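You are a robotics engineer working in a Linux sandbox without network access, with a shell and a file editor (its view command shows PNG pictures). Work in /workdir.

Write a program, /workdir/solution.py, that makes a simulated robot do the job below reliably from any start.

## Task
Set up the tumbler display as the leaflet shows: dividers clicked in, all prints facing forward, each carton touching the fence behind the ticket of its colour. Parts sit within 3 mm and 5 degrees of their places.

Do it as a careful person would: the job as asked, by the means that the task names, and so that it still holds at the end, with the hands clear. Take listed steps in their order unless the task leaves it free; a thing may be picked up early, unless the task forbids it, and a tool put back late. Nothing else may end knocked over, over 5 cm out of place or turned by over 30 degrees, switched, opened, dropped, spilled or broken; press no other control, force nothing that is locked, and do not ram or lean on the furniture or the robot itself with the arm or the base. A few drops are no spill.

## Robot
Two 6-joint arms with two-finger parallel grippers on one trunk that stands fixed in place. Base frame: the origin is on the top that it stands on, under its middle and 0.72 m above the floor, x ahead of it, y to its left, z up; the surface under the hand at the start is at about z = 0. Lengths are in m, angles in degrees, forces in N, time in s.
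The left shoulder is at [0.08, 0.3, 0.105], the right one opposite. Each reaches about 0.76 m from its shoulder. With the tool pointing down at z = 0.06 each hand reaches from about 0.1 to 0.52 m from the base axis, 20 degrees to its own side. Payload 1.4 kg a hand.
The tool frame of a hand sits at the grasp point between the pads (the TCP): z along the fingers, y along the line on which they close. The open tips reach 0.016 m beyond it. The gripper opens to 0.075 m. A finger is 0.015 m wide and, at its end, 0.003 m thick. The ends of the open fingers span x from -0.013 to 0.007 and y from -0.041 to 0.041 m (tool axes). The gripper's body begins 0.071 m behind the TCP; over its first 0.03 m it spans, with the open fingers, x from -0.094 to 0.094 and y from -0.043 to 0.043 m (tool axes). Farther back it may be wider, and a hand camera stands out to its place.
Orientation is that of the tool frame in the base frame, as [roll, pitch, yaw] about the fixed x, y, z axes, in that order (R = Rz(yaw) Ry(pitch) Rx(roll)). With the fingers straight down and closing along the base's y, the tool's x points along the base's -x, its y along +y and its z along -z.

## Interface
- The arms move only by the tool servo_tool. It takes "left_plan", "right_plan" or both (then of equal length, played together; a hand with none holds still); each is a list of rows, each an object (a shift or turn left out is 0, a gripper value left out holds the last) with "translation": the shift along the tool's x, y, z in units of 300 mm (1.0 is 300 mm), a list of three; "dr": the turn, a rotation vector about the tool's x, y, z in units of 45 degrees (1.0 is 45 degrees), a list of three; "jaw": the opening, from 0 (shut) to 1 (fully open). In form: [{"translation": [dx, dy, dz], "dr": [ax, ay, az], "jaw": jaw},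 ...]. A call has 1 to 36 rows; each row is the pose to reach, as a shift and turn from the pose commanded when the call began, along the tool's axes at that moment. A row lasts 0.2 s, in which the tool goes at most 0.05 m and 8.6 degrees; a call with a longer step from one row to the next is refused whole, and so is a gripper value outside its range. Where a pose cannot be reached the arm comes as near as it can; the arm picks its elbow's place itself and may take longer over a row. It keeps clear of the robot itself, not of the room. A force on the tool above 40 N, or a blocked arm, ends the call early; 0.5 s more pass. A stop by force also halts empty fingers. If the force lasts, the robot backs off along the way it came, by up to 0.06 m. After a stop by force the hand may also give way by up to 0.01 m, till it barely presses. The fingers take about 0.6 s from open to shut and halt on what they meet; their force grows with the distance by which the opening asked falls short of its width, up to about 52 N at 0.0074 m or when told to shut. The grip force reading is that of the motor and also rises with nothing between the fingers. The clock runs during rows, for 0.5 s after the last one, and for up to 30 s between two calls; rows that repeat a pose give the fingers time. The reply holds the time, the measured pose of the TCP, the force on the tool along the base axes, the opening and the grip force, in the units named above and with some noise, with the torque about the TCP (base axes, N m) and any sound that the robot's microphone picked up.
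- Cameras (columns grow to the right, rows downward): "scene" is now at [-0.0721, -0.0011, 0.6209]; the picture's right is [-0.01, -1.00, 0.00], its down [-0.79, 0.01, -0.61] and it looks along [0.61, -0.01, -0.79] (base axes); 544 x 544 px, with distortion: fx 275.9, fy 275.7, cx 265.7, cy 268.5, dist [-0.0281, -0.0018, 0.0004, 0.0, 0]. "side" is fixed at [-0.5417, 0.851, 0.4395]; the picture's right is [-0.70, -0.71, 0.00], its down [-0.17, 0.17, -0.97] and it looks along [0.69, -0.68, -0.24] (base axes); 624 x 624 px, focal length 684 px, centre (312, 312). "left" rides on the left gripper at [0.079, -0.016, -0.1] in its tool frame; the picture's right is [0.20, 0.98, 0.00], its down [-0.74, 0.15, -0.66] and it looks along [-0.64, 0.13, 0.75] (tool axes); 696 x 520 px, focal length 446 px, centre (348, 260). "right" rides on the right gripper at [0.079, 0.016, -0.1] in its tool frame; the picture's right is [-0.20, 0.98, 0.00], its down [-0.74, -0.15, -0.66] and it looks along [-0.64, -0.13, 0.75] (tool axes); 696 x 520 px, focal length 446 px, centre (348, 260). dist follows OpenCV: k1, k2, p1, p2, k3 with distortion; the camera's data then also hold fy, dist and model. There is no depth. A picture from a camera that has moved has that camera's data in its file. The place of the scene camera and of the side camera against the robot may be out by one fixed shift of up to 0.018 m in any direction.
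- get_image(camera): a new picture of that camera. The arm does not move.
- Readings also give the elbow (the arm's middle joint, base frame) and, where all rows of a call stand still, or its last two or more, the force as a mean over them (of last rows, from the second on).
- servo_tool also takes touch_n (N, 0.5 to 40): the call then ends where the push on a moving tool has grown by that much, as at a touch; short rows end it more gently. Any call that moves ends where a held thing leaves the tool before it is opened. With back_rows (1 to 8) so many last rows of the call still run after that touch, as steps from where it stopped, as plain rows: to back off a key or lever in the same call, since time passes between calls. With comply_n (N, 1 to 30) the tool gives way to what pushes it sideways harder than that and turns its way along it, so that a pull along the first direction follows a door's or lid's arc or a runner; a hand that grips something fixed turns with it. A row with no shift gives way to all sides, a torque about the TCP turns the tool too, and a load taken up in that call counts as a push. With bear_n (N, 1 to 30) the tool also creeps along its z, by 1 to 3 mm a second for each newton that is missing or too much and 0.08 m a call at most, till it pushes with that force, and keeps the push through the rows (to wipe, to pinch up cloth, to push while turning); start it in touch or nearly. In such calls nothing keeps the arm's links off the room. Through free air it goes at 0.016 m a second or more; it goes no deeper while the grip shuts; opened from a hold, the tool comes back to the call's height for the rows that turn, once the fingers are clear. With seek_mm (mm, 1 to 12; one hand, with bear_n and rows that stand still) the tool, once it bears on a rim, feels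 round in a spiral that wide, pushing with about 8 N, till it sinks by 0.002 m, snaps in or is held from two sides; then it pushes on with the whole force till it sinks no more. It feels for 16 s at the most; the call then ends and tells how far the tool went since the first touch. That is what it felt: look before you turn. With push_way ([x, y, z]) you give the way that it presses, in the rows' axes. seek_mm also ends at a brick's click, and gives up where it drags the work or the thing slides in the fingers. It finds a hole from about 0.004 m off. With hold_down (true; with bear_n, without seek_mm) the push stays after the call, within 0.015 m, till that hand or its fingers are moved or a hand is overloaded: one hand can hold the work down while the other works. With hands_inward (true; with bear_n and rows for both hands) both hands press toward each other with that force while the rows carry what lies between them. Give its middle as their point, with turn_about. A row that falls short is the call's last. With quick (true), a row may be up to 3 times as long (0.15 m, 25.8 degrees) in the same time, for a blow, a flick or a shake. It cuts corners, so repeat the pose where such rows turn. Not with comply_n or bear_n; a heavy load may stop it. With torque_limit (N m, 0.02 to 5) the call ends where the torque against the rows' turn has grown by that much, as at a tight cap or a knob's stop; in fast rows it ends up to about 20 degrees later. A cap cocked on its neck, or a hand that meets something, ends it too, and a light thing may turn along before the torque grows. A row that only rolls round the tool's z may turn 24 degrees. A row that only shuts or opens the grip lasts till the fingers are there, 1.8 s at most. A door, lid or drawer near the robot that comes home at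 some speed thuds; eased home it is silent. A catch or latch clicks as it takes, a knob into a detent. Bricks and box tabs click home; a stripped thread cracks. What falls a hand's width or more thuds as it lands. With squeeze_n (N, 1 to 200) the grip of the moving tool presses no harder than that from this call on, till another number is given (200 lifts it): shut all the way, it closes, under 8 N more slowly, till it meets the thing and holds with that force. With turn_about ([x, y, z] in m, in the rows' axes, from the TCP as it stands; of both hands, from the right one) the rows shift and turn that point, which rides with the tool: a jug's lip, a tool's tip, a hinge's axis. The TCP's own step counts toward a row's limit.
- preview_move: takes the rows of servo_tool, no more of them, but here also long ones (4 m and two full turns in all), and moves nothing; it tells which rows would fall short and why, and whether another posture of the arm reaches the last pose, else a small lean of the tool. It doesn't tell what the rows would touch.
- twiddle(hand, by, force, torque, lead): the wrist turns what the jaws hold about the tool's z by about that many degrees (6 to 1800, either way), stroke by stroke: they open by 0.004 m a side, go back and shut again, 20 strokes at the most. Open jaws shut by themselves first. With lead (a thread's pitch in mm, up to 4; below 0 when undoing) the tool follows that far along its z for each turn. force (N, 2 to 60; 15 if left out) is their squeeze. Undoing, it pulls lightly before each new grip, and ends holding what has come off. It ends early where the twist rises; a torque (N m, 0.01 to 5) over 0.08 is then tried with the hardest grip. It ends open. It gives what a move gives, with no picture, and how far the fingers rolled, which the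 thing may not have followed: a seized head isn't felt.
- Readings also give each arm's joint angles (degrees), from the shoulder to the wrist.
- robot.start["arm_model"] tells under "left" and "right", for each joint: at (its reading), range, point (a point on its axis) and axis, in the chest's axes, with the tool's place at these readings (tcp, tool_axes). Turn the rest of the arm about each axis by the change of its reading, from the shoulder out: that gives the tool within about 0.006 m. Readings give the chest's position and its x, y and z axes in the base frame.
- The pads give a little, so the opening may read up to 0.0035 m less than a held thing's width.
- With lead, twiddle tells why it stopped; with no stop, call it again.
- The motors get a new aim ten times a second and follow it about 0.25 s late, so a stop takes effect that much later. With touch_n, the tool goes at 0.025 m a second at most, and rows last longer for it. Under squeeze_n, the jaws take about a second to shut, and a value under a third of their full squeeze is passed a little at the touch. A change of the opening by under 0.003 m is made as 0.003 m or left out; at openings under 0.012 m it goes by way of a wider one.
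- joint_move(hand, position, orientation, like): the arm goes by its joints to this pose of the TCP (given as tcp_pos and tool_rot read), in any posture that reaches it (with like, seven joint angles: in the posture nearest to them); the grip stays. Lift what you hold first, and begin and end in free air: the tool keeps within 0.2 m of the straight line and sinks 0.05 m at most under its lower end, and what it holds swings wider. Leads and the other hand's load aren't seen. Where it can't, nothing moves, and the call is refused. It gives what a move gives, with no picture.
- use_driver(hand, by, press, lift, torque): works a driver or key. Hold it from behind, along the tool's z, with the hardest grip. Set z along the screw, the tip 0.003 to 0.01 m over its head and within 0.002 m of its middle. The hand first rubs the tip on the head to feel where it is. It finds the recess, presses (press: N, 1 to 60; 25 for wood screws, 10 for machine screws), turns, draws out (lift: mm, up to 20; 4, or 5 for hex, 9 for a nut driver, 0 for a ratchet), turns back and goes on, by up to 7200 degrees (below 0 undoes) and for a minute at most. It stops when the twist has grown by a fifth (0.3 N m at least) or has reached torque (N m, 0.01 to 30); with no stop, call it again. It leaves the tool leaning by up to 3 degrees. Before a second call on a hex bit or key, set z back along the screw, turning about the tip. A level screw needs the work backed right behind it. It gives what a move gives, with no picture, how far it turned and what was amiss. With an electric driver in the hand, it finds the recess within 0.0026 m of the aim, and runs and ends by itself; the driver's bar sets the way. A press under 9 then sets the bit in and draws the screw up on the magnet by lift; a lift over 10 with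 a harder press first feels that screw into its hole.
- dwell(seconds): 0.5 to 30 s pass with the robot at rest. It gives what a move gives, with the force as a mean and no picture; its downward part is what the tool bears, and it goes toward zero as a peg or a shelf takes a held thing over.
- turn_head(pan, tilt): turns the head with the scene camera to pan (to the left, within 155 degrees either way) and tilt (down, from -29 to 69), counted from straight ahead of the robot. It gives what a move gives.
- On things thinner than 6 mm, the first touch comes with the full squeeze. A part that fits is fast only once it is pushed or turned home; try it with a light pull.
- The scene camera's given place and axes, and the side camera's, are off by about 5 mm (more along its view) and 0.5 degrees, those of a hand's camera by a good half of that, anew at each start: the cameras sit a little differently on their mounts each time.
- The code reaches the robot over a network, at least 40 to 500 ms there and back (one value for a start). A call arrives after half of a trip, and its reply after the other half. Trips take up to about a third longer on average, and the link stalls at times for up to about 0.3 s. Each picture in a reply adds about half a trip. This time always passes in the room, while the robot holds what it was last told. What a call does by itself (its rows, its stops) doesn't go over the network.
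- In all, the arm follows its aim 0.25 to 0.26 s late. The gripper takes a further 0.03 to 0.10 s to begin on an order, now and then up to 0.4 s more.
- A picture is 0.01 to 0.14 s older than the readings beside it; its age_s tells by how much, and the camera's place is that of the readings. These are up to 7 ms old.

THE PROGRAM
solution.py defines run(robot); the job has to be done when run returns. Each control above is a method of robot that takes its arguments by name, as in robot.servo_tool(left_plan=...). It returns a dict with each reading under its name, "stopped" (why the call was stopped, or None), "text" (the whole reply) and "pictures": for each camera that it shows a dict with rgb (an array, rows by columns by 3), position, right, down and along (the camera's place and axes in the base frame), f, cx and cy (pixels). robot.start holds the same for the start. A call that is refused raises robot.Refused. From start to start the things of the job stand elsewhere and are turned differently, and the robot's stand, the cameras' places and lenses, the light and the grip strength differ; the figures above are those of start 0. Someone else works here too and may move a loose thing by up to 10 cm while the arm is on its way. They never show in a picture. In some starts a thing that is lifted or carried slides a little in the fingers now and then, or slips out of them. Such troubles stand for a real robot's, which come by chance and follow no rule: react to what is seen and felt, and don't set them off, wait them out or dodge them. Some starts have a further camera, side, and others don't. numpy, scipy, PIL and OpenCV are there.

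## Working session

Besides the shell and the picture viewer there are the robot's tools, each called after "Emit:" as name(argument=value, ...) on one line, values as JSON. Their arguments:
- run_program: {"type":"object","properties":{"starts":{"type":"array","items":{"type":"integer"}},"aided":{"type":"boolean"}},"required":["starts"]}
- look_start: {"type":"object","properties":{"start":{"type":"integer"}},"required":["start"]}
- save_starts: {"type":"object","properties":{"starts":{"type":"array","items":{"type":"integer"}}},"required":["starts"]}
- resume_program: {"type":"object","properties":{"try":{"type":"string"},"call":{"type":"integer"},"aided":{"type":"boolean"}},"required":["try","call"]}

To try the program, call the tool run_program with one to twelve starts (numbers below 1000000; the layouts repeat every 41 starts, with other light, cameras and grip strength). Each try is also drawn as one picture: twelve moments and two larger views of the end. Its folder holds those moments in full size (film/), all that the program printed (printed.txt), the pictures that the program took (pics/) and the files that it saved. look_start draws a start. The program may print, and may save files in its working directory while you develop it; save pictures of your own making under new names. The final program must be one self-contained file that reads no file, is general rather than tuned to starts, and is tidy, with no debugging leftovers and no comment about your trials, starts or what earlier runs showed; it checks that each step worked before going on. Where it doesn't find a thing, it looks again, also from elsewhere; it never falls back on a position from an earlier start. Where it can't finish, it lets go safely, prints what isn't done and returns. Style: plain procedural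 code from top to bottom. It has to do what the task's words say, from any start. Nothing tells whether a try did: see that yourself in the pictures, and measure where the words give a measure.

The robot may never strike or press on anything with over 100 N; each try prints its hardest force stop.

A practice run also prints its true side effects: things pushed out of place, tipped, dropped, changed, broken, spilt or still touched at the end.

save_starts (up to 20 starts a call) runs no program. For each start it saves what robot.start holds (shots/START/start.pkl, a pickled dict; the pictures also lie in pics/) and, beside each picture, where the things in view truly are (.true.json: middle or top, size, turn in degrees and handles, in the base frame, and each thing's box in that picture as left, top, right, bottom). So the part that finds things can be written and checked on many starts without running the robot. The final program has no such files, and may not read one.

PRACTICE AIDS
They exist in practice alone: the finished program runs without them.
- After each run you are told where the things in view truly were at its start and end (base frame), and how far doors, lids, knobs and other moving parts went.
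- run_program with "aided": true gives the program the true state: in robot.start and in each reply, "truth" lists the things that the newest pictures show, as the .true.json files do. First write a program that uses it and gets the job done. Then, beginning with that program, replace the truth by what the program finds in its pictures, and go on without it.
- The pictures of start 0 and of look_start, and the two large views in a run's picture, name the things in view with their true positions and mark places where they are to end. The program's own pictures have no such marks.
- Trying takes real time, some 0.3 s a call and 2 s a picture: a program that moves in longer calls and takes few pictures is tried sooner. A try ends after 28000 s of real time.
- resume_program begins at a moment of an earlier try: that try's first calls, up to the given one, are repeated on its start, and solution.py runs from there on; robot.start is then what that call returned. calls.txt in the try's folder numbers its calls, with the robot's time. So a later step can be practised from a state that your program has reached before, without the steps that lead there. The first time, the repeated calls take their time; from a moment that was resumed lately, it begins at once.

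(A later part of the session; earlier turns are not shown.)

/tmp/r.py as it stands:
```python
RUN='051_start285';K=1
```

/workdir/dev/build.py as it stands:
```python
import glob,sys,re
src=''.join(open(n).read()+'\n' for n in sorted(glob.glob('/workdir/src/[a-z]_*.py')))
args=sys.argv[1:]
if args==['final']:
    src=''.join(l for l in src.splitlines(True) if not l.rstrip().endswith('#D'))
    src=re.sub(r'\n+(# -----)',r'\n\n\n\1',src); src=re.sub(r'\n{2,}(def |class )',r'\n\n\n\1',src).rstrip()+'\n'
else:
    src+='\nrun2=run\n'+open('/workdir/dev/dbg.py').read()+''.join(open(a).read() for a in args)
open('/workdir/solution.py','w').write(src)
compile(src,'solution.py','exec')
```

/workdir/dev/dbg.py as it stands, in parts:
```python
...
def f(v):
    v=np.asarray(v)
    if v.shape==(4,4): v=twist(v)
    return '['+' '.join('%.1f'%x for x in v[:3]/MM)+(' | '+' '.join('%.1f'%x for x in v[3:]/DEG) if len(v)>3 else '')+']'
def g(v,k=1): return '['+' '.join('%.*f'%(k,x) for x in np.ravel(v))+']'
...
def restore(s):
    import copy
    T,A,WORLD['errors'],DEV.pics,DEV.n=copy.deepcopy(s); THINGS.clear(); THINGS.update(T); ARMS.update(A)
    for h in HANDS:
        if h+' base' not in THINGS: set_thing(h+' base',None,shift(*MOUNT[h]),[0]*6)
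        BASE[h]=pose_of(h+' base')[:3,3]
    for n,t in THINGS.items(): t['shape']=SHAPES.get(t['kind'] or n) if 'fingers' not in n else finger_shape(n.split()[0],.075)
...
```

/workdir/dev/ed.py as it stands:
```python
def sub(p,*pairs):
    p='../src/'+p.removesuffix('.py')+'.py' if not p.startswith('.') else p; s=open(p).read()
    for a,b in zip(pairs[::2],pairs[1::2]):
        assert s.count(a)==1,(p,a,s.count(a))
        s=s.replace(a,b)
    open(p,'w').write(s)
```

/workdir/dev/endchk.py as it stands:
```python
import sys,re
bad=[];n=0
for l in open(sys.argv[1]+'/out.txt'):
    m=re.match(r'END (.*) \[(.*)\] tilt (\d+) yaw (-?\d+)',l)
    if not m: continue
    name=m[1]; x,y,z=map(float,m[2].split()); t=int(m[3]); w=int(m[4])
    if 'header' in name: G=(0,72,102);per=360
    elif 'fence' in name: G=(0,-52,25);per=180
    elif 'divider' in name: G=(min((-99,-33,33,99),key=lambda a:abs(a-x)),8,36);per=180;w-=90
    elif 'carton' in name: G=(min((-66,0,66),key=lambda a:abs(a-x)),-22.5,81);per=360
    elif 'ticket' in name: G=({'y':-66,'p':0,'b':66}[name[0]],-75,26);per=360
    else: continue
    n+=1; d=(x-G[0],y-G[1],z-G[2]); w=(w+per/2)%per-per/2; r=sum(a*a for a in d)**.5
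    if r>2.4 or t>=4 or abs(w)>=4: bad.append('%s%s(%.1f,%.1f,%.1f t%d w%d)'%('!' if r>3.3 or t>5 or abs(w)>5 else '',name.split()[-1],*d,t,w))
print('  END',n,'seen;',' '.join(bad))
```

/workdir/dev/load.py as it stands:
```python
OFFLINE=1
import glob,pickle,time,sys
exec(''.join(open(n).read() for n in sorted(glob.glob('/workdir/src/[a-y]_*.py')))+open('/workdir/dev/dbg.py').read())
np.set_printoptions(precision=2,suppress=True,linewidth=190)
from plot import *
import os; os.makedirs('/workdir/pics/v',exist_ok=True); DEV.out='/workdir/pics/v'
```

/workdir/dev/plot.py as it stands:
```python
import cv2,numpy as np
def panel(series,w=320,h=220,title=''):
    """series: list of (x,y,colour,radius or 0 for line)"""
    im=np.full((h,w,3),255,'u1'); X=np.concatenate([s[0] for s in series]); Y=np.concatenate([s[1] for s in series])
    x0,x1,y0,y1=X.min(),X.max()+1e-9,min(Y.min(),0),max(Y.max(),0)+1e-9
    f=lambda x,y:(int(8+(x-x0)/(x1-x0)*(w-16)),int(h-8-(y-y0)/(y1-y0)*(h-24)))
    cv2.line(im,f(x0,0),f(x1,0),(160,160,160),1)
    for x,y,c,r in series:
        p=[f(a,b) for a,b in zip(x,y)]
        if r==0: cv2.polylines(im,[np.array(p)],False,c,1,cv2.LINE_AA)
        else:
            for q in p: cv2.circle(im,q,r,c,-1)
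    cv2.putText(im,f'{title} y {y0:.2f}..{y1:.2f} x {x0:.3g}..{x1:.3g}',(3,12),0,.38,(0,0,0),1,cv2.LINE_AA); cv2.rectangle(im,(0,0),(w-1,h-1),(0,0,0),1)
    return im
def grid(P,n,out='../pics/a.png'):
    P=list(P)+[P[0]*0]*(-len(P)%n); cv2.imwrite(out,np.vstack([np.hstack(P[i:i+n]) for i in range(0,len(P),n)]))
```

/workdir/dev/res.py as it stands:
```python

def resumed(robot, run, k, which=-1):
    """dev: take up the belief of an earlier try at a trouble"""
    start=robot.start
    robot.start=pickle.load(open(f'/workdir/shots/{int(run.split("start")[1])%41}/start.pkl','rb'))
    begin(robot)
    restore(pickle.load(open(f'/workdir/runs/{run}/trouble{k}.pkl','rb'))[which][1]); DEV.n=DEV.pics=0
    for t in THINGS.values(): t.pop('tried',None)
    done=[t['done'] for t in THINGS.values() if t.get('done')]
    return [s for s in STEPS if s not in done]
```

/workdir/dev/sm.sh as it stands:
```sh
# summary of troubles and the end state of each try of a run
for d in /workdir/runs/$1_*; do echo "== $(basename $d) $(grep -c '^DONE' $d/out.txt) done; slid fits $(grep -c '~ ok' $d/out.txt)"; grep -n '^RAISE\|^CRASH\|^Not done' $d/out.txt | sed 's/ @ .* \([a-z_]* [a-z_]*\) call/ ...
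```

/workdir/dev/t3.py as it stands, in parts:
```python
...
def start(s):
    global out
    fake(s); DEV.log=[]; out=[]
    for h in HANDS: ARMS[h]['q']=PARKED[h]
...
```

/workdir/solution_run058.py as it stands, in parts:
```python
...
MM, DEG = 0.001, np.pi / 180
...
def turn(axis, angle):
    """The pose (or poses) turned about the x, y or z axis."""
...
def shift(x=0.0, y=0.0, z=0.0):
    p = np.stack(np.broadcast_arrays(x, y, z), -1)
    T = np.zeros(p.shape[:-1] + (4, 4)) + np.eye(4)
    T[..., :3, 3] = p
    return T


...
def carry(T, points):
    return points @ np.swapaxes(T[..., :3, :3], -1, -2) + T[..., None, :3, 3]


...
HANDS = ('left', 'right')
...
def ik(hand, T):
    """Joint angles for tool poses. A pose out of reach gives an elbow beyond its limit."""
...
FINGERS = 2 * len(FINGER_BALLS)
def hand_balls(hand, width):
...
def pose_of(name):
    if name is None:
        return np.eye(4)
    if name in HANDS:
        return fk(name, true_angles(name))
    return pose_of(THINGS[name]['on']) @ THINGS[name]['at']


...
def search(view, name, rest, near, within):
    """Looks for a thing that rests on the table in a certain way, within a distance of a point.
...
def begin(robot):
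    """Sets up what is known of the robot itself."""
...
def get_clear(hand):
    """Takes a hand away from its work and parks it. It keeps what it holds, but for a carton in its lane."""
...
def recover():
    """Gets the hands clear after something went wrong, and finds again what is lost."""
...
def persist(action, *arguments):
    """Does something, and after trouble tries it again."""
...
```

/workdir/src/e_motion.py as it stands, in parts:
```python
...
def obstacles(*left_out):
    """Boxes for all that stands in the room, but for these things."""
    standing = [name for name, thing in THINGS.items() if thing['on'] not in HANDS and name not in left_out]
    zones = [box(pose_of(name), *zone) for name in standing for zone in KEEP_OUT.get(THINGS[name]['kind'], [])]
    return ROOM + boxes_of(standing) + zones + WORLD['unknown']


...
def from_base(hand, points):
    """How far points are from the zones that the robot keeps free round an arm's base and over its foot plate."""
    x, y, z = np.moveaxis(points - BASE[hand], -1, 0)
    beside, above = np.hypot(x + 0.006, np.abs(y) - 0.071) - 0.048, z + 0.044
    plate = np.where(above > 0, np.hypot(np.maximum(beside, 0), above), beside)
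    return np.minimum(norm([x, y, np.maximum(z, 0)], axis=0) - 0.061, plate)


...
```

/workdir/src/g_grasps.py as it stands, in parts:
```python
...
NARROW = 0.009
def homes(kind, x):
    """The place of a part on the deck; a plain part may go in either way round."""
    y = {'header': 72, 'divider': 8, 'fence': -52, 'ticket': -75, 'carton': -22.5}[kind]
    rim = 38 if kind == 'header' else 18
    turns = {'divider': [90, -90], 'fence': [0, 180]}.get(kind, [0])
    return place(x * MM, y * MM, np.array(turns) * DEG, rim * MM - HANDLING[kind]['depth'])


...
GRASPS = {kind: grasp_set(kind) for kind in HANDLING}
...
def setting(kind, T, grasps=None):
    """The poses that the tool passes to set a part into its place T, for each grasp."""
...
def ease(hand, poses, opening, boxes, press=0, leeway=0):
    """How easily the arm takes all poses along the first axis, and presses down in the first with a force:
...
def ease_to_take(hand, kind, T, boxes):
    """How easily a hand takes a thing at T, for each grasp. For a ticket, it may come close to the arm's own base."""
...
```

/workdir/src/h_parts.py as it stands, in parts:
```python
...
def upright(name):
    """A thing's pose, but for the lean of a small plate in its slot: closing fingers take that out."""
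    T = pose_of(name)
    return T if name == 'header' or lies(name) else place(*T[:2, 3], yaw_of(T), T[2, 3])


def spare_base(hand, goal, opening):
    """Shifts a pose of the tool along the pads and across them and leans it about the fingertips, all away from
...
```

```bash
cd /workdir/dev; cat > an93.py <<'E'
from load import *
out=pickle.load(open('/workdir/runs/057_start0/prev.pkl','rb'))
class R: start=pickle.load(open('/workdir/shots/6/start.pkl','rb'))
begin(R)
hand='right'
def P(x,y,z,lean): return shift(0.06+x*MM,-0.3+y*MM,z*MM)@turn(0,lean*DEG)@turn(2,-np.pi/2)@turn(1,np.pi)
for w,lean,x,y,t in out:
    m=re.search(r'row (\d): (.*?)short by ([\d.]+)',t)
    if not m or m[1]!='3' or w>0.012: continue
    T=P(x,y,38,lean)@shift(z=-float(m[3]) if m else 0); q=ik(hand,T)
    b=hand_balls(hand,w)[:FINGERS]
    d=from_base(hand,carry(T,b[:,:3]))-b[:,3]
    print(w,lean,x,y,m[3],f(T[:3,3]),g(d.min()/MM),d.argmin()//2)
for run,k in (('056_start2999',4),('056_start3009',3)):
    restore(pickle.load(open(f'/workdir/runs/{run}/trouble{k}.pkl','rb'))[-1][1])
    n='ticket 3'; boxes=obstacles(n)
    a=ease_to_take(hand,'ticket',pose_of(n)[None,None],boxes)[0]
    b=ease(hand,setting('ticket',(pose_of('deck')@homes('ticket',66))[:,None]),0.012,boxes)[0]
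    for c in np.flatnonzero(a>-0.3): print(f(GRASPS['ticket'][0][c]),'%.2f %.2f'%(a[c],b[c]))
E
python3 an93.py; cat ../src/j_deck.py
```

```text
0.009 0 60 -60 0.045 [120.0 -360.0 83.0] [8.7] 6
0.009 0 64 -60 0.041 [124.0 -360.0 79.0] [10.9] 6
0.009 0 48 -75 0.038 [108.0 -375.0 76.0] [-0.7] 0
0.009 0 52 -75 0.024 [112.0 -375.0 62.0] [-1.3] 1
0.009 0 56 -75 0.006 [116.0 -375.0 44.0] [-0.4] 3
0.009 0 48 -90 0.03 [108.0 -390.0 68.0] [-0.3] 0
0.009 0 52 -90 0.006 [112.0 -390.0 44.0] [-1.1] 3
0.009 15 56 -45 0.043 [116.0 -356.1 79.5] [7.4] 0
0.009 15 60 -45 0.035 [120.0 -354.1 71.8] [8.9] 0
0.009 15 64 -45 0.024 [124.0 -351.2 61.2] [10.1] 0
0.009 15 48 -60 0.04 [108.0 -370.4 76.6] [0.5] 0
0.009 15 52 -60 0.026 [112.0 -366.7 63.1] [-0.7] 1
0.009 15 56 -60 0.007 [116.0 -361.8 44.8] [-0.2] 3
0.009 15 48 -75 0.037 [108.0 -384.6 73.7] [-1.6] 0
0.009 15 52 -75 0.022 [112.0 -380.7 59.3] [-0.8] 1
0.009 15 56 -75 0.006 [116.0 -376.6 43.8] [0.3] 3
0.009 15 48 -90 0.019 [108.0 -394.9 56.4] [-0.3] 1
0.009 15 52 -90 0.004 [112.0 -391.0 41.9] [0.8] 3
0.009 30 48 -45 0.044 [108.0 -367.0 76.1] [1.6] 0
0.009 30 52 -45 0.035 [112.0 -362.5 68.3] [0.6] 2
0.009 30 56 -45 0.017 [116.0 -353.5 52.7] [-1.1] 7
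0.009 30 60 -45 0.006 [120.0 -348.0 43.2] [-1.1] 7
0.009 30 48 -60 0.043 [108.0 -381.5 75.2] [0.5] 0
0.009 30 52 -60 0.026 [112.0 -373.0 60.5] [-1.5] 1
0.009 30 56 -60 0.008 [116.0 -364.0 44.9] [-0.5] 3
0.009 30 48 -75 0.036 [108.0 -393.0 69.2] [-1.1] 0
0.009 30 52 -75 0.015 [112.0 -382.5 51.0] [-0.5] 3
0.009 30 48 -90 0.01 [108.0 -395.0 46.7] [-0.5] 0
[6.0 0.0 34.0 | -0.0 -150.0 -0.0] -0.17 -0.02
[24.0 0.0 35.0 | -0.0 -150.0 -0.0] 0.30 -0.14
[24.0 0.0 35.0 | -0.0 -145.0 -0.0] -0.13 -0.23
[0.0 0.0 34.0 | -0.0 -150.0 -0.0] -0.24 0.89
[6.0 0.0 34.0 | -0.0 -150.0 -0.0] -0.13 1.00
[24.0 0.0 35.0 | -0.0 -150.0 -0.0] 0.23 1.00
[24.0 0.0 35.0 | -0.0 -145.0 -0.0] -0.15 0.93

# ---------------------------------------------------------------- turning the deck to where the arms can work on it


def deck_ease(decks, steps, boxes=None):
    """For each of the steps to come and each pose of the deck: how easy the hardest step up to that one would be.
    With boxes (and one pose) the arms' room is checked too."""
    built = [box(np.eye(4), *part) for part in SHAPES['deck']['blocks']]
    built += [box(homes(kind, x)[0], SIZE[kind]) for kind, x in STEPS if (kind, x) not in steps]
    least = np.ones((len(steps) + 1, len(decks)))
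    for k, (kind, x) in enumerate(steps):
        how, alive = HANDLING[kind], np.flatnonzero(least[k] > 0)
        best = np.zeros(len(alive))
        display = [(to_box @ inv(decks[0]), half) for to_box, half in built if boxes]
        gone = [name for step in steps[:k] if step[0] != kind for name in parts_for(*step)]
        takes = [[ease_to_take(hand, kind, pose_of(name), obstacles(name, *gone, *on_deck()) + display)
                  for hand in HANDS] for name in parts_for(kind, x)]
        takes = np.sort(takes, 0)[-1 - sum(step[0] == kind == 'divider' for step in steps[:k])]
        if kind == 'carton' or set(parts_for(kind, x)) & set(on_deck()):
            takes[:] = max(0.3, takes.max())
        for hand, take in zip(HANDS, takes) if len(alive) else ():
            body = hand_balls(hand, how['loose'])[FINGERS:]
            for home in homes(kind, x):
                tools = setting(kind, home)
                limit = np.minimum(take, gap(carry(tools, body[:, :3]), body[:, 3], built).min(0) / 0.015)
                limit = np.minimum(limit, 1.2 - 0.7 * GRASPS[kind][1])
                for some in np.array_split(np.flatnonzero(limit > 0), 8):
                    poses = decks[alive, None] @ tools[:, None, some]
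                    eases = ease(hand, poses, how['loose'], boxes and boxes + display, boxes and PRESS.get(kind))
                    best = np.maximum(best, np.minimum(eases, limit[some]).max(1, initial=0))
        least[k + 1] = 0
        least[k + 1, alive] = np.minimum(least[k, alive], best)
        built.append(box(homes(kind, x)[0], SIZE[kind]))
    return least[1:]


def worth_of(eases):
    """How good a pose of the deck is: from 0 to 1, by how many steps in a row are easy there."""
    eases = np.sqrt(np.minimum(2 * eases, 1))
    return (eases[0] + eases.mean(0) + eases[-1]) / 3


def on_deck():
    return ['deck'] + riders_of('deck')


def deck_steps(A, B):
    """How far poses of the deck are from each other, in steps of 20 mm or 10 degrees."""
    D = inv(A) @ B
    return np.hypot(norm(D[..., :2, 3], axis=-1) / 0.02, np.arctan2(D[..., 1, 0], D[..., 0, 0]) / (10 * DEG))


def deck_way(steps, now):
    """Poses that lead the deck, past all that stands round it, to a place that is worth clearly more for these
    steps than now; and that place's worth."""
    here, boxes = pose_of('deck'), obstacles(*on_deck())
    x, y, yaw = np.mgrid[-10:11, -10:11, -18:19]
    decks = place(here[0, 3] + x * 0.02, here[1, 3] + y * 0.02, yaw_of(here) + yaw * 10 * DEG)
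    rim = shape(ring(0, 0, *SIZE['deck'][:2], 10), [], 15)['points']
    room = gap(carry(decks, rim), 0, boxes[1:] + [box(shift(*MOUNT[hand][:2]), (100, 210, 100)) for hand in HANDS])
    in_reach = np.abs(decks[..., 0, 3] - 0.31) < max(0.13, abs(here[0, 3] - 0.31) + 0.01)
    free = in_reach & (room > min(0.008, room[10, 10, 18] - 0.003))
    toll = np.where(free, 100 * np.maximum(0, 0.03 - room), np.inf)
    for T in WORLD['stuck']:
        toll += 8 * (deck_steps(decks, T) < 1.2)
    strides = norm(np.mgrid[-1:2, -1:2, -1:2], axis=0)
    cost = np.where(x * x + y * y + yaw * yaw, np.inf, 0)
    for _ in range(40):
        cost = np.minimum(cost, grey_erosion(cost, structure=-strides, mode='constant', cval=np.inf) + toll)
    cells = np.argwhere(np.isfinite(cost) & (room > 0.015) & ((x + y + yaw) % 3 == 0))
    worth = worth_of(deck_ease(decks[tuple(cells.T)], steps))
    bonus = 3 * np.minimum(room - 0.04, 0)[tuple(cells.T)] - 0.004 * cost[tuple(cells.T)]
    best, cost = (now + 0.03 if now > 0.1 else -1, [], now), np.pad(cost, 1, constant_values=np.inf)
    for _ in range(30 if len(cells) else 0):
        k = np.where(worth > 0, worth + bonus, -np.inf).argmax()
        if worth[k] <= 0 or worth[k] + bonus[k] < best[0] + 0.03:
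            break
        exact, way, cell = worth_of(deck_ease(decks[tuple(cells[k])][None], steps, boxes))[0], [], cells[k]
        while cost[tuple(cell + 1)] > 0:
            way.insert(0, decks[tuple(cell)])
            around = cost[tuple(slice(i, i + 3) for i in cell)] + np.where(strides, strides, np.inf)
            cell = cell + np.unravel_index(around.argmin(), around.shape) - 1
        if exact > now + 0.03 and exact + bonus[k] > best[0]:
            grips = grips_for(way)
            exact *= grips < 5
            if exact and exact + bonus[k] - 0.02 * grips > best[0]:
                best = exact + bonus[k] - 0.02 * grips, way, exact
                DEV.say('   candidate', f(way[-1]), g([worth[k], exact, bonus[k], grips], 2))  #D
        near = np.abs(cells - cells[k]).max(1) <= 2
        worth[near] = np.minimum(worth[near], exact + 0.1)
        worth[k] = 0
    return best[1:]


def deck_grasp(way):
    """The hand, the handle (the deck's ridge, or the header once that is in it) and the grasp that bring the deck
    farthest along these poses, and over how many of them."""
    handle = 'header' if THINGS['header']['on'] == 'deck' else 'deck'
    here, grasps, best = pose_of('deck'), inv(pose_of('deck')) @ pose_of(handle) @ GRASPS[handle][0], (0, None, None, 0)
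    lead = np.clip(wrap(yaw_of(way[-1]) - yaw_of(here)), -25 * DEG, 25 * DEG)
    tools = np.array(way)[:, None] @ grasps
    ahead = shift(*tools[..., :3, 3].T).swapaxes(0, 1)
    ahead = ahead @ turn(2, lead) @ inv(ahead) @ tools
    for hand in HANDS:
        start = ease(hand, taking(handle, pose_of(handle))[:2], HANDLING[handle]['opening'], obstacles(handle))
        along = ease(hand, np.stack([tools, ahead]), 0.02, obstacles(*on_deck()))
        along = np.minimum.accumulate(np.minimum(start, along))
        score = np.sqrt(np.clip(along, 0, 0.5)).sum(0) * (1 - 0.3 * GRASPS[handle][1] - 2 * grasps[:, 2, 3])
        if score.max() > best[0]:
            best = (score.max(), hand, score.argmax(), (along[:, score.argmax()] > 0).sum())
    return best[1], handle, best[2], best[3]


def grips_for(way):
    """How many grips it takes to bring the deck along these poses; 5 stands for too many."""
    here, grips = THINGS['deck']['at'], 0
    while way and grips < 5:
        count = deck_grasp(way)[3]
        THINGS['deck']['at'], way, grips = way[count - 1], way[count:], grips + 1 if count else 5
    THINGS['deck']['at'] = here
    return grips


def drag_deck(way):
    """Slides the deck along these poses, as far as one grip allows. The grip gives, so the hand has to lead;
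    it bears down on the header to keep that in its slot. Gives the poses that are left."""
    hand, handle, chosen, count = deck_grasp(way)
    if not count:
        return []
    DEV.say('DRAG', hand, handle, f(GRASPS[handle][0][chosen]), count, 'of', len(way), f(pose_of('deck')), f(way[-1]))  #D
    park(other(hand))
    close_on(hand, handle, chosen, (RIDGE[0] if handle == 'deck' else SIZE[handle])[1] * MM)
    start = pose_of('deck')
    aim, grasp, spent = pose_of(hand), inv(start) @ pose_of(hand), 0
    for _ in range(count + 6):
        here, before = pose_of('deck'), pose_of(hand)
        sizes = deck_steps(here, np.array(way[:count]))
        k = min(sizes.argmin() + (2 if sizes.min() < 1 else 1), count - 1)
        miss = twist(inv(here) @ way[k]) * (1, 1, 0, 0, 0, 1) * min(0.9, 2 / sizes[k])
        lag = twist(inv(here @ grasp) @ here @ nudge(miss) @ inv(here) @ aim)
        excess = max(1, norm(lag[:3]) / 0.09, norm(lag[3:]) / (60 * DEG))
        goal, spent = here @ grasp @ nudge(lag / excess), spent + (excess > 1)
        if sizes[-1] < 0.4 or spent > 2 or slack(ik(hand, goal)) < 0:
            break
        down = [push((0, 0, -5 * (handle == 'header')), shift(*pose_of(hand)[:3, 3]))] * 2
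        stop = glide(hand, [aim, goal], 0.008 if norm(lag[:3]) < 0.04 else 0.004, down)
        aim, moved = pose_of(hand) if stop else goal, twist(inv(here) @ pose_of(hand) @ inv(before) @ here)
        displace('deck', moved * (0.8, 0.8, 0, 0, 0, 0.7), (10, 10, 0, 0, 0, 6))
        found = look(['scene', hand], 'deck')
        DEV.say('  drag', k, f(inv(way[k]) @ pose_of('deck')), 'lag', f(lag), 'grip', f(inv(pose_of('deck') @ grasp) @ pose_of(hand)), ARMS[hand]['width'], ARMS[hand]['force'])  #D
        if stop or not found or not EMPTY < ARMS[hand]['width'] < 0.03:
            break
    if ARMS[hand]['width'] > EMPTY:
        glide(hand, [aim, pose_of('deck') @ grasp], 0.008, np.zeros((2, 6)))
    let_go(hand, HANDLING[handle]['opening'])
    doubt('deck', (5, 5, 0, 0, 0, 3))
    look(['scene', hand], 'deck')
    sizes = deck_steps(pose_of('deck'), np.array(way))
    if deck_steps(start, pose_of('deck')) < 0.4:
        WORLD['stuck'].append(way[k])
        return []
    return way[sizes.argmin() + (sizes.min() < 0.8):]


def ease_as_it_stands(steps):
    return deck_ease(pose_of('deck')[None], steps, obstacles(*on_deck()))


def arrange(steps):
    """Brings the deck to where the next steps are easy; cartons that hem it in are set aside first."""
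    aside = []
    for attempt in range(7):
        eases = ease_as_it_stands(steps)
        now = worth_of(eases)[0]
        DEV.say('  deck ease', g(eases, 2), now)  #D
        if now > 0.8 or (eases[0, 0] > 0.25 and (steps != STEPS or attempt > 1)):
            return
        way, worth = deck_way(steps, now)
        if worth < 0.45 and make_room('deck', 0.3, aside):
            continue
        if not way:
            return
        for _ in range(5):
            way = drag_deck(way)
            if len(way) < 2 or worth_of(ease_as_it_stands(steps))[0] > worth - 0.05:
                break
```

```bash
cd /workdir/dev; python3 - <<'E'
from ed import sub
sub('h_parts','np.mgrid[:7, :2:0.5, :11]','np.mgrid[:5, :5:0.5, :11]')
sub('g_grasps','for a in (30, 35, 40) if kind','for a in (25, 30, 35, 40) if kind')
E
cat > an94.py <<'E'
from load import *
class R: start=pickle.load(open('/workdir/shots/6/start.pkl','rb'))
begin(R)
hand='right'
for run,k in (('056_start2999',4),('056_start3009',3)):
    restore(pickle.load(open(f'/workdir/runs/{run}/trouble{k}.pkl','rb'))[-1][1])
    n='ticket 3'; boxes=obstacles(n,'ticket 1','ticket 2')
    a=ease_to_take(hand,'ticket',pose_of(n)[None,None],boxes)[0]
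    b=ease(hand,setting('ticket',(pose_of('deck')@homes('ticket',66))[:,None]),0.012,boxes)[0]
    for c in np.flatnonzero(a>-0.1):
        print(f(GRASPS['ticket'][0][c]),'%.2f %.2f'%(a[c],b[c]), GRASPS['ticket'][1][c])
        G=upright(n)@GRASPS['ticket'][0][c]; away=GRASPS['ticket'][2][c]
        for T in [G@shift(*away[:3,3]*k) for k in (1,.4,.2,0)]: spare_base(hand,T,NARROW)
        spare_base(hand,shift(z=.035)@G,.003)
E
python3 an94.py; grep -n "trouble" dbg.py; grep -n "Trouble\|saved" ../runs/056_start3009/out.txt | head; grep -n "Trouble\|saved" ../runs/056_start2999/out.txt | head
```

```text
[24.0 0.0 35.0 | -0.0 -155.0 -0.0] 0.34 -0.03 1.1775510204081634
    spare [0. 0. 6.] [-2.8 0.2]
    spare [ 0.  0. 10.] [-5.1 0.2]
    spare [ 0.   1.5 10. ] [-6.9 0.0]
[24.0 0.0 35.0 | -0.0 -150.0 -0.0] 0.30 -0.14 1.2336734693877551
    spare [0. 0. 6.] [-3.2 0.1]
    spare [ 0.   0.5 10. ] [-4.9 0.2]
    spare [0.  2.5 9. ] [-6.7 -0.0]
[24.0 0.0 35.0 | -0.0 -145.0 -0.0] 0.26 -0.23 1.3
    spare [0. 0. 1.] [-0.1 0.5]
    spare [0. 0. 8.] [-4.2 0.3]
    spare [ 0.  1. 10.] [-4.7 0.2]
    spare [0. 4. 7.] [-6.6 0.0]
[24.0 0.0 35.0 | -0.0 -140.0 -0.0] 0.22 -0.05 1.376530612244898
    spare [0. 0. 1.] [-0.1 0.5]
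    spare [0. 0. 9.] [-5.1 -0.0]
    spare [ 0.   1.5 10. ] [-5.6 0.0]
    spare [0.  4.5 7. ] [-7.6 0.0]
    spare [0. 1. 0.] [-0.7 0.2]
[24.0 0.0 35.0 | -0.0 -155.0 -0.0] 0.27 1.00 1.1775510204081634
    spare [0. 0. 2.] [-0.8 0.2]
    spare [0. 1. 3.] [-2.2 0.2]
    spare [0.  4.5 0. ] [-3.8 0.0]
    spare [1. 0. 0.] [-0.5 0.0]
[24.0 0.0 35.0 | -0.0 -150.0 -0.0] 0.23 1.00 1.2336734693877551
    spare [0. 0. 1.] [-0.3 0.1]
    spare [0. 2. 0.] [-1.9 0.0]
    spare [1.  4.5 0. ] [-4.1 0.2]
    spare [0. 1. 0.] [-0.7 0.1]
[24.0 0.0 35.0 | -0.0 -145.0 -0.0] 0.19 0.93 1.3
    spare [0.  1.5 1. ] [-1.6 -0.0]
    spare [1.  4.5 0. ] [-4.3 0.0]
    spare [2. 0. 0.] [-0.9 0.0]
[24.0 0.0 35.0 | -0.0 -140.0 -0.0] 0.14 0.78 1.376530612244898
    spare [0. 2. 1.] [-1.7 0.2]
    spare [2.  4.5 0. ] [-4.5 0.2]
    spare [0.  1.5 0. ] [-1.1 0.3]
92:DEV.pics=0; DEV.ring=[]; DEV.troubles=0
107:def _trouble(self,*a):
111:    DEV.troubles+=1; print('RAISE',DEV.troubles,*a,'@',' '.join(x.name for x in traceback.extract_stack()[-7:-1]),'call',len(DEV.log)+DEV.pics)
112:    if DEV.troubles<12: pickle.dump(DEV.ring+[('now',snapshot())],open(f'trouble{DEV.troubles}.pkl','wb'))
113:Trouble.__init__=_trouble
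177:Trouble: the ticket rack is nowhere to be seen
343:Trouble: the ticket rack is nowhere to be seen
1803:Trouble: the hand met something on its way to the ticket 2
1828:Trouble: the hand met something on its way to the ticket 2
1853:Trouble: the hand met something on its way to the ticket 2
1878:Trouble: the hand met something on its way to the ticket 2
1903:Trouble: the hand met something on its way to the ticket 2
1928:Trouble: the hand met something on its way to the ticket 2
812:Trouble: the yellow carton faces the wrong way
981:Trouble: the hand met something on its way to the blue carton
1002:Trouble: the hand met something on its way to the blue carton
1468:Trouble: the hand met something on its way to the ticket 2
1491:Trouble: the hand met something on its way to the ticket 2
1516:Trouble: the hand met something on its way to the ticket 2
1541:Trouble: the hand met something on its way to the ticket 2
1566:Trouble: the hand met something on its way to the ticket 2
1589:Trouble: the hand met something on its way to the ticket 2
1614:Trouble: the hand met something on its way to the ticket 2
```

```bash
cd /workdir/dev; grep -n "RAISE" ../runs/056_start3009/out.txt | head -5 | cut -c1-200; grep -n "RAISE" ../runs/056_start2999/out.txt | head -5| cut -c1-200; cat > exp10.py <<'E'
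def run2(robot):
    steps=resumed(robot,RUN,K)
    print(steps)
    recover()
    while steps:
        persist(do_step, steps); steps.pop(0)
    for hand in HANDS: get_clear(hand)
E
echo "RUN='056_start2999';K=4" > /tmp/r.py; python3 build.py res.py /tmp/r.py exp10.py
```

```text
176:RAISE 1 the ticket rack is nowhere to be seen @ run run set_up persist get_to_know survey call 44
342:RAISE 2 the ticket rack is nowhere to be seen @ run set_up persist recover check_table survey call 85
1802:RAISE 3 the hand met something on its way to the ticket 2 @ set_up persist do_step fetch take close_on call 1141
1827:RAISE 4 the hand met something on its way to the ticket 2 @ set_up persist do_step fetch take close_on call 1154
1852:RAISE 5 the hand met something on its way to the ticket 2 @ set_up persist do_step fetch take close_on call 1167
811:RAISE 1 the yellow carton faces the wrong way @ set_up persist do_step set_in shelve find_lane call 585
980:RAISE 2 the hand met something on its way to the blue carton @ set_up persist do_step fetch take close_on call 700
1001:RAISE 3 the hand met something on its way to the blue carton @ set_up persist do_step fetch take close_on call 710
1467:RAISE 4 the hand met something on its way to the ticket 2 @ set_up persist do_step fetch take close_on call 1021
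1490:RAISE 5 the hand met something on its way to the ticket 2 @ set_up persist do_step fetch take close_on call 1032
```

Emit:
resume_program(try="056_start2999", call=1021, aided=true)

```text
start 2999: the program ran to its end; ended at 2577 s after 566 calls; force stops 0; side effects: none; picture: runs/060_start2999/film.png
truly, at the start (base frame, m): display deck middle [0.28, -0.102, 0.019], turned -59.0 degrees; front fence middle [0.288, 0.2, 0.023], turned -90.0 degrees; header board middle [0.334, 0.2, 0.1], turned -90.0 degrees; little tumbler carton middle [0.219, -0.387, 0.063], turned 109.0 degrees; yellow price ticket middle [0.12, -0.38, 0.024], turned -90.0 degrees; little tumbler carton middle [0.31, -0.411, 0.063], turned -177.0 degrees; pink price ticket middle [0.12, -0.442, 0.024], turned -90.0 degrees; little tumbler carton middle [0.178, -0.304, 0.063], turned 94.0 degrees; blue price ticket middle [0.12, -0.318, 0.024], turned -90.0 degrees; lane divider middle [0.16, 0.23, 0.034], turned -90.0 degrees; lane divider middle [0.16, 0.19, 0.034], turned -90.0 degrees; lane divider middle [0.16, 0.15, 0.034], turned -90.0 degrees; lane divider middle [0.16, 0.11, 0.034], turned -90.0 degrees; tumbler shipping case middle [0.55, 0.41, 0.068], turned -87.0 degrees
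truly, at the end (base frame, m): display deck middle [0.315, -0.362, 0.019], turned 111.0 degrees; front fence middle [0.363, -0.343, 0.025], turned -69.0 degrees; header board middle [0.245, -0.388, 0.102], turned 111.0 degrees; little tumbler carton middle [0.358, -0.415, 0.081], turned 113.0 degrees; yellow price ticket middle [0.408, -0.397, 0.026], turned 111.0 degrees; little tumbler carton middle [0.335, -0.352, 0.081], turned 111.0 degrees; pink price ticket middle [0.384, -0.336, 0.026], turned 111.0 degrees; little tumbler carton middle [0.311, -0.29, 0.081], turned 111.0 degrees; blue price ticket middle [0.362, -0.273, 0.026], turned 111.0 degrees; lane divider middle [0.272, -0.273, 0.036], turned -69.0 degrees; lane divider middle [0.295, -0.334, 0.036], turned -69.0 degrees; lane divider middle [0.342, -0.458, 0.036], turned 111.0 degrees; lane divider middle [0.319, -0.396, 0.036], turned 111.0 degrees
```

```bash
cd /workdir; grep -n "RAISE\|spare\|gripped\|PLAN\|DONE\|stopped\|DRAG\|NUDGE" runs/060_start2999/out.txt | cut -c1-220; bash dev/sm.sh 060 | tail -20
```

```text
3:  stopped: None ['right hand out of reach, approached as far as the arm can: row 1 (row 1: joint 4 at its end (1 is at the shoulder); short by 0.023 m and 0.0 degrees)']
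15:PLAN ticket 2 -66 0.5040275934990395 right [0.0 0.0 36.2 | -0.0 -172.5 -0.0]
27:  gripped 0.0022 [0.7 -1.2 0.6 | -0.8 -0.1 0.1]
153:DONE ticket 2 [-0.9 -0.6 1.1 | 1.9 -0.3 -0.1]
157:PLAN ticket 1 0 0.5472029680386097 right [0.0 0.0 36.2 | -0.0 -172.5 -0.0]
166:  gripped 0.0022 [0.0 -0.7 -0.2 | -0.4 -0.3 0.4]
430:DONE ticket 1 [-0.5 -0.3 0.5 | 2.3 0.0 0.1]
435:DRAG right header [80.0 0.0 80.0 | -0.0 -145.0 -0.0] 4 of 4 [284.6 -285.5 -0.1 | 0.0 -0.0 110.3] [304.6 -365.5 0.0 | 0.0 0.0 110.3]
449:  gripped 0.0032 [1.2 0.5 -0.5 | 0.0 -0.1 0.1]
478:PLAN ticket 3 66 0.09888375677875971 right [24.0 0.0 35.0 | -0.0 -155.0 -0.0]
485:  stopped: None ["right hand out of reach, approached as far as the arm can: row 6 (row 6: the arm would meet the robot's body; short by 0.006 m and 1.0 degrees)"]
488:  stopped: None ["right hand out of reach, approached as far as the arm can: row 1 (row 1: the arm would meet the robot's body; short by 0.006 m and 1.0 degrees)"]
491:  stopped: None ["right hand out of reach, approached as far as the arm can: row 1 (row 1: the arm would meet the robot's body; short by 0.006 m and 1.0 degrees)"]
493:RAISE 1 the arm did not get there @ do_step fetch take close_on approach travel call 380
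502:PLAN ticket 3 66 -0.126261000351658 right [24.0 0.0 35.0 | -0.0 -150.0 -0.0]
503:    spare [0. 0. 8.] [-5.7 0.2]
513:    spare [ 0.  0. 10.] [-6.7 0.7]
514:    spare [ 0.  1. 10.] [-8.4 0.2]
515:    spare [ 0.  2. 10.] [-9.4 0.4]
518:    spare [ 0.   2.5 10. ] [-9.9 0.4]
519:    spare [ 0.   2.5 10. ] [-9.9 0.2]
520:    spare [ 0.  4. 10.] [-9.7 -0.0]
521:  gripped 0.0 [-11.2 9.1 -5.6 | 7.8 -3.3 4.6]
522:RAISE 2 the ticket 3 is not where it was @ persist do_step fetch take close_on lose call 392
524:  stopped: None ["right hand out of reach, approached as far as the arm can: row 2 (row 2: the arm would meet the robot's body; short by 0.005 m and 1.0 degrees)"]
537:PLAN ticket 3 66 -0.6538019095309998 right [24.0 0.0 35.0 | -0.0 -155.0 -0.0]
538:    spare [ 0.  0. 10.] [-7.7 0.2]
541:  stopped: None ["right hand out of reach, approached as far as the arm can: row 12 (row 12: the arm would meet the robot's body; short by 0.011 m and 3.0 degrees)"]
544:  stopped: None ["right hand out of reach, approached as far as the arm can: row 1 (row 1: the arm would meet the robot's body; short by 0.013 m and 3.0 degrees)"]
547:  stopped: None ["right hand out of reach, approached as far as the arm can: row 1 (row 1: the arm would meet the robot's body; short by 0.013 m and 3.0 degrees)"]
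549:RAISE 3 the arm did not get there @ do_step fetch take close_on approach travel call 404
558:PLAN ticket 3 66 -0.7333366809041896 right [24.0 0.0 35.0 | -0.0 -150.0 -0.0]
559:    spare [ 0.   0.5 10. ] [-7.5 0.4]
569:    spare [0. 0. 7.] [-5.2 0.0]
570:    spare [0. 0. 9.] [-6.7 0.2]
571:    spare [ 0.  0. 10.] [-7.5 0.2]
574:    spare [ 0.  0. 10.] [-7.1 0.5]
575:    spare [ 0.   0.5 10. ] [-6.9 0.1]
576:    spare [ 0.  2. 10.] [-7.4 0.3]
577:  gripped 0.0022 [-1.4 3.2 -1.1 | 8.9 -0.9 4.4]
763:DONE ticket 3 [0.0 -0.2 0.3 | 1.7 0.1 0.1]
== 060_start2999 3 done; slid fits 0
493:RAISE 1 the arm did not get there @ approach travel 380
522:RAISE 2 the ticket 3 is not where it was @ close_on lose 392
549:RAISE 3 the arm did not get there @ approach travel 404
  END 12 seen; board(0.8,2.7,0.0 t2 w0) ticket(-0.5,1.3,0.0 t5 w0) carton(2.7,0.4,0.0 t0 w0)
```

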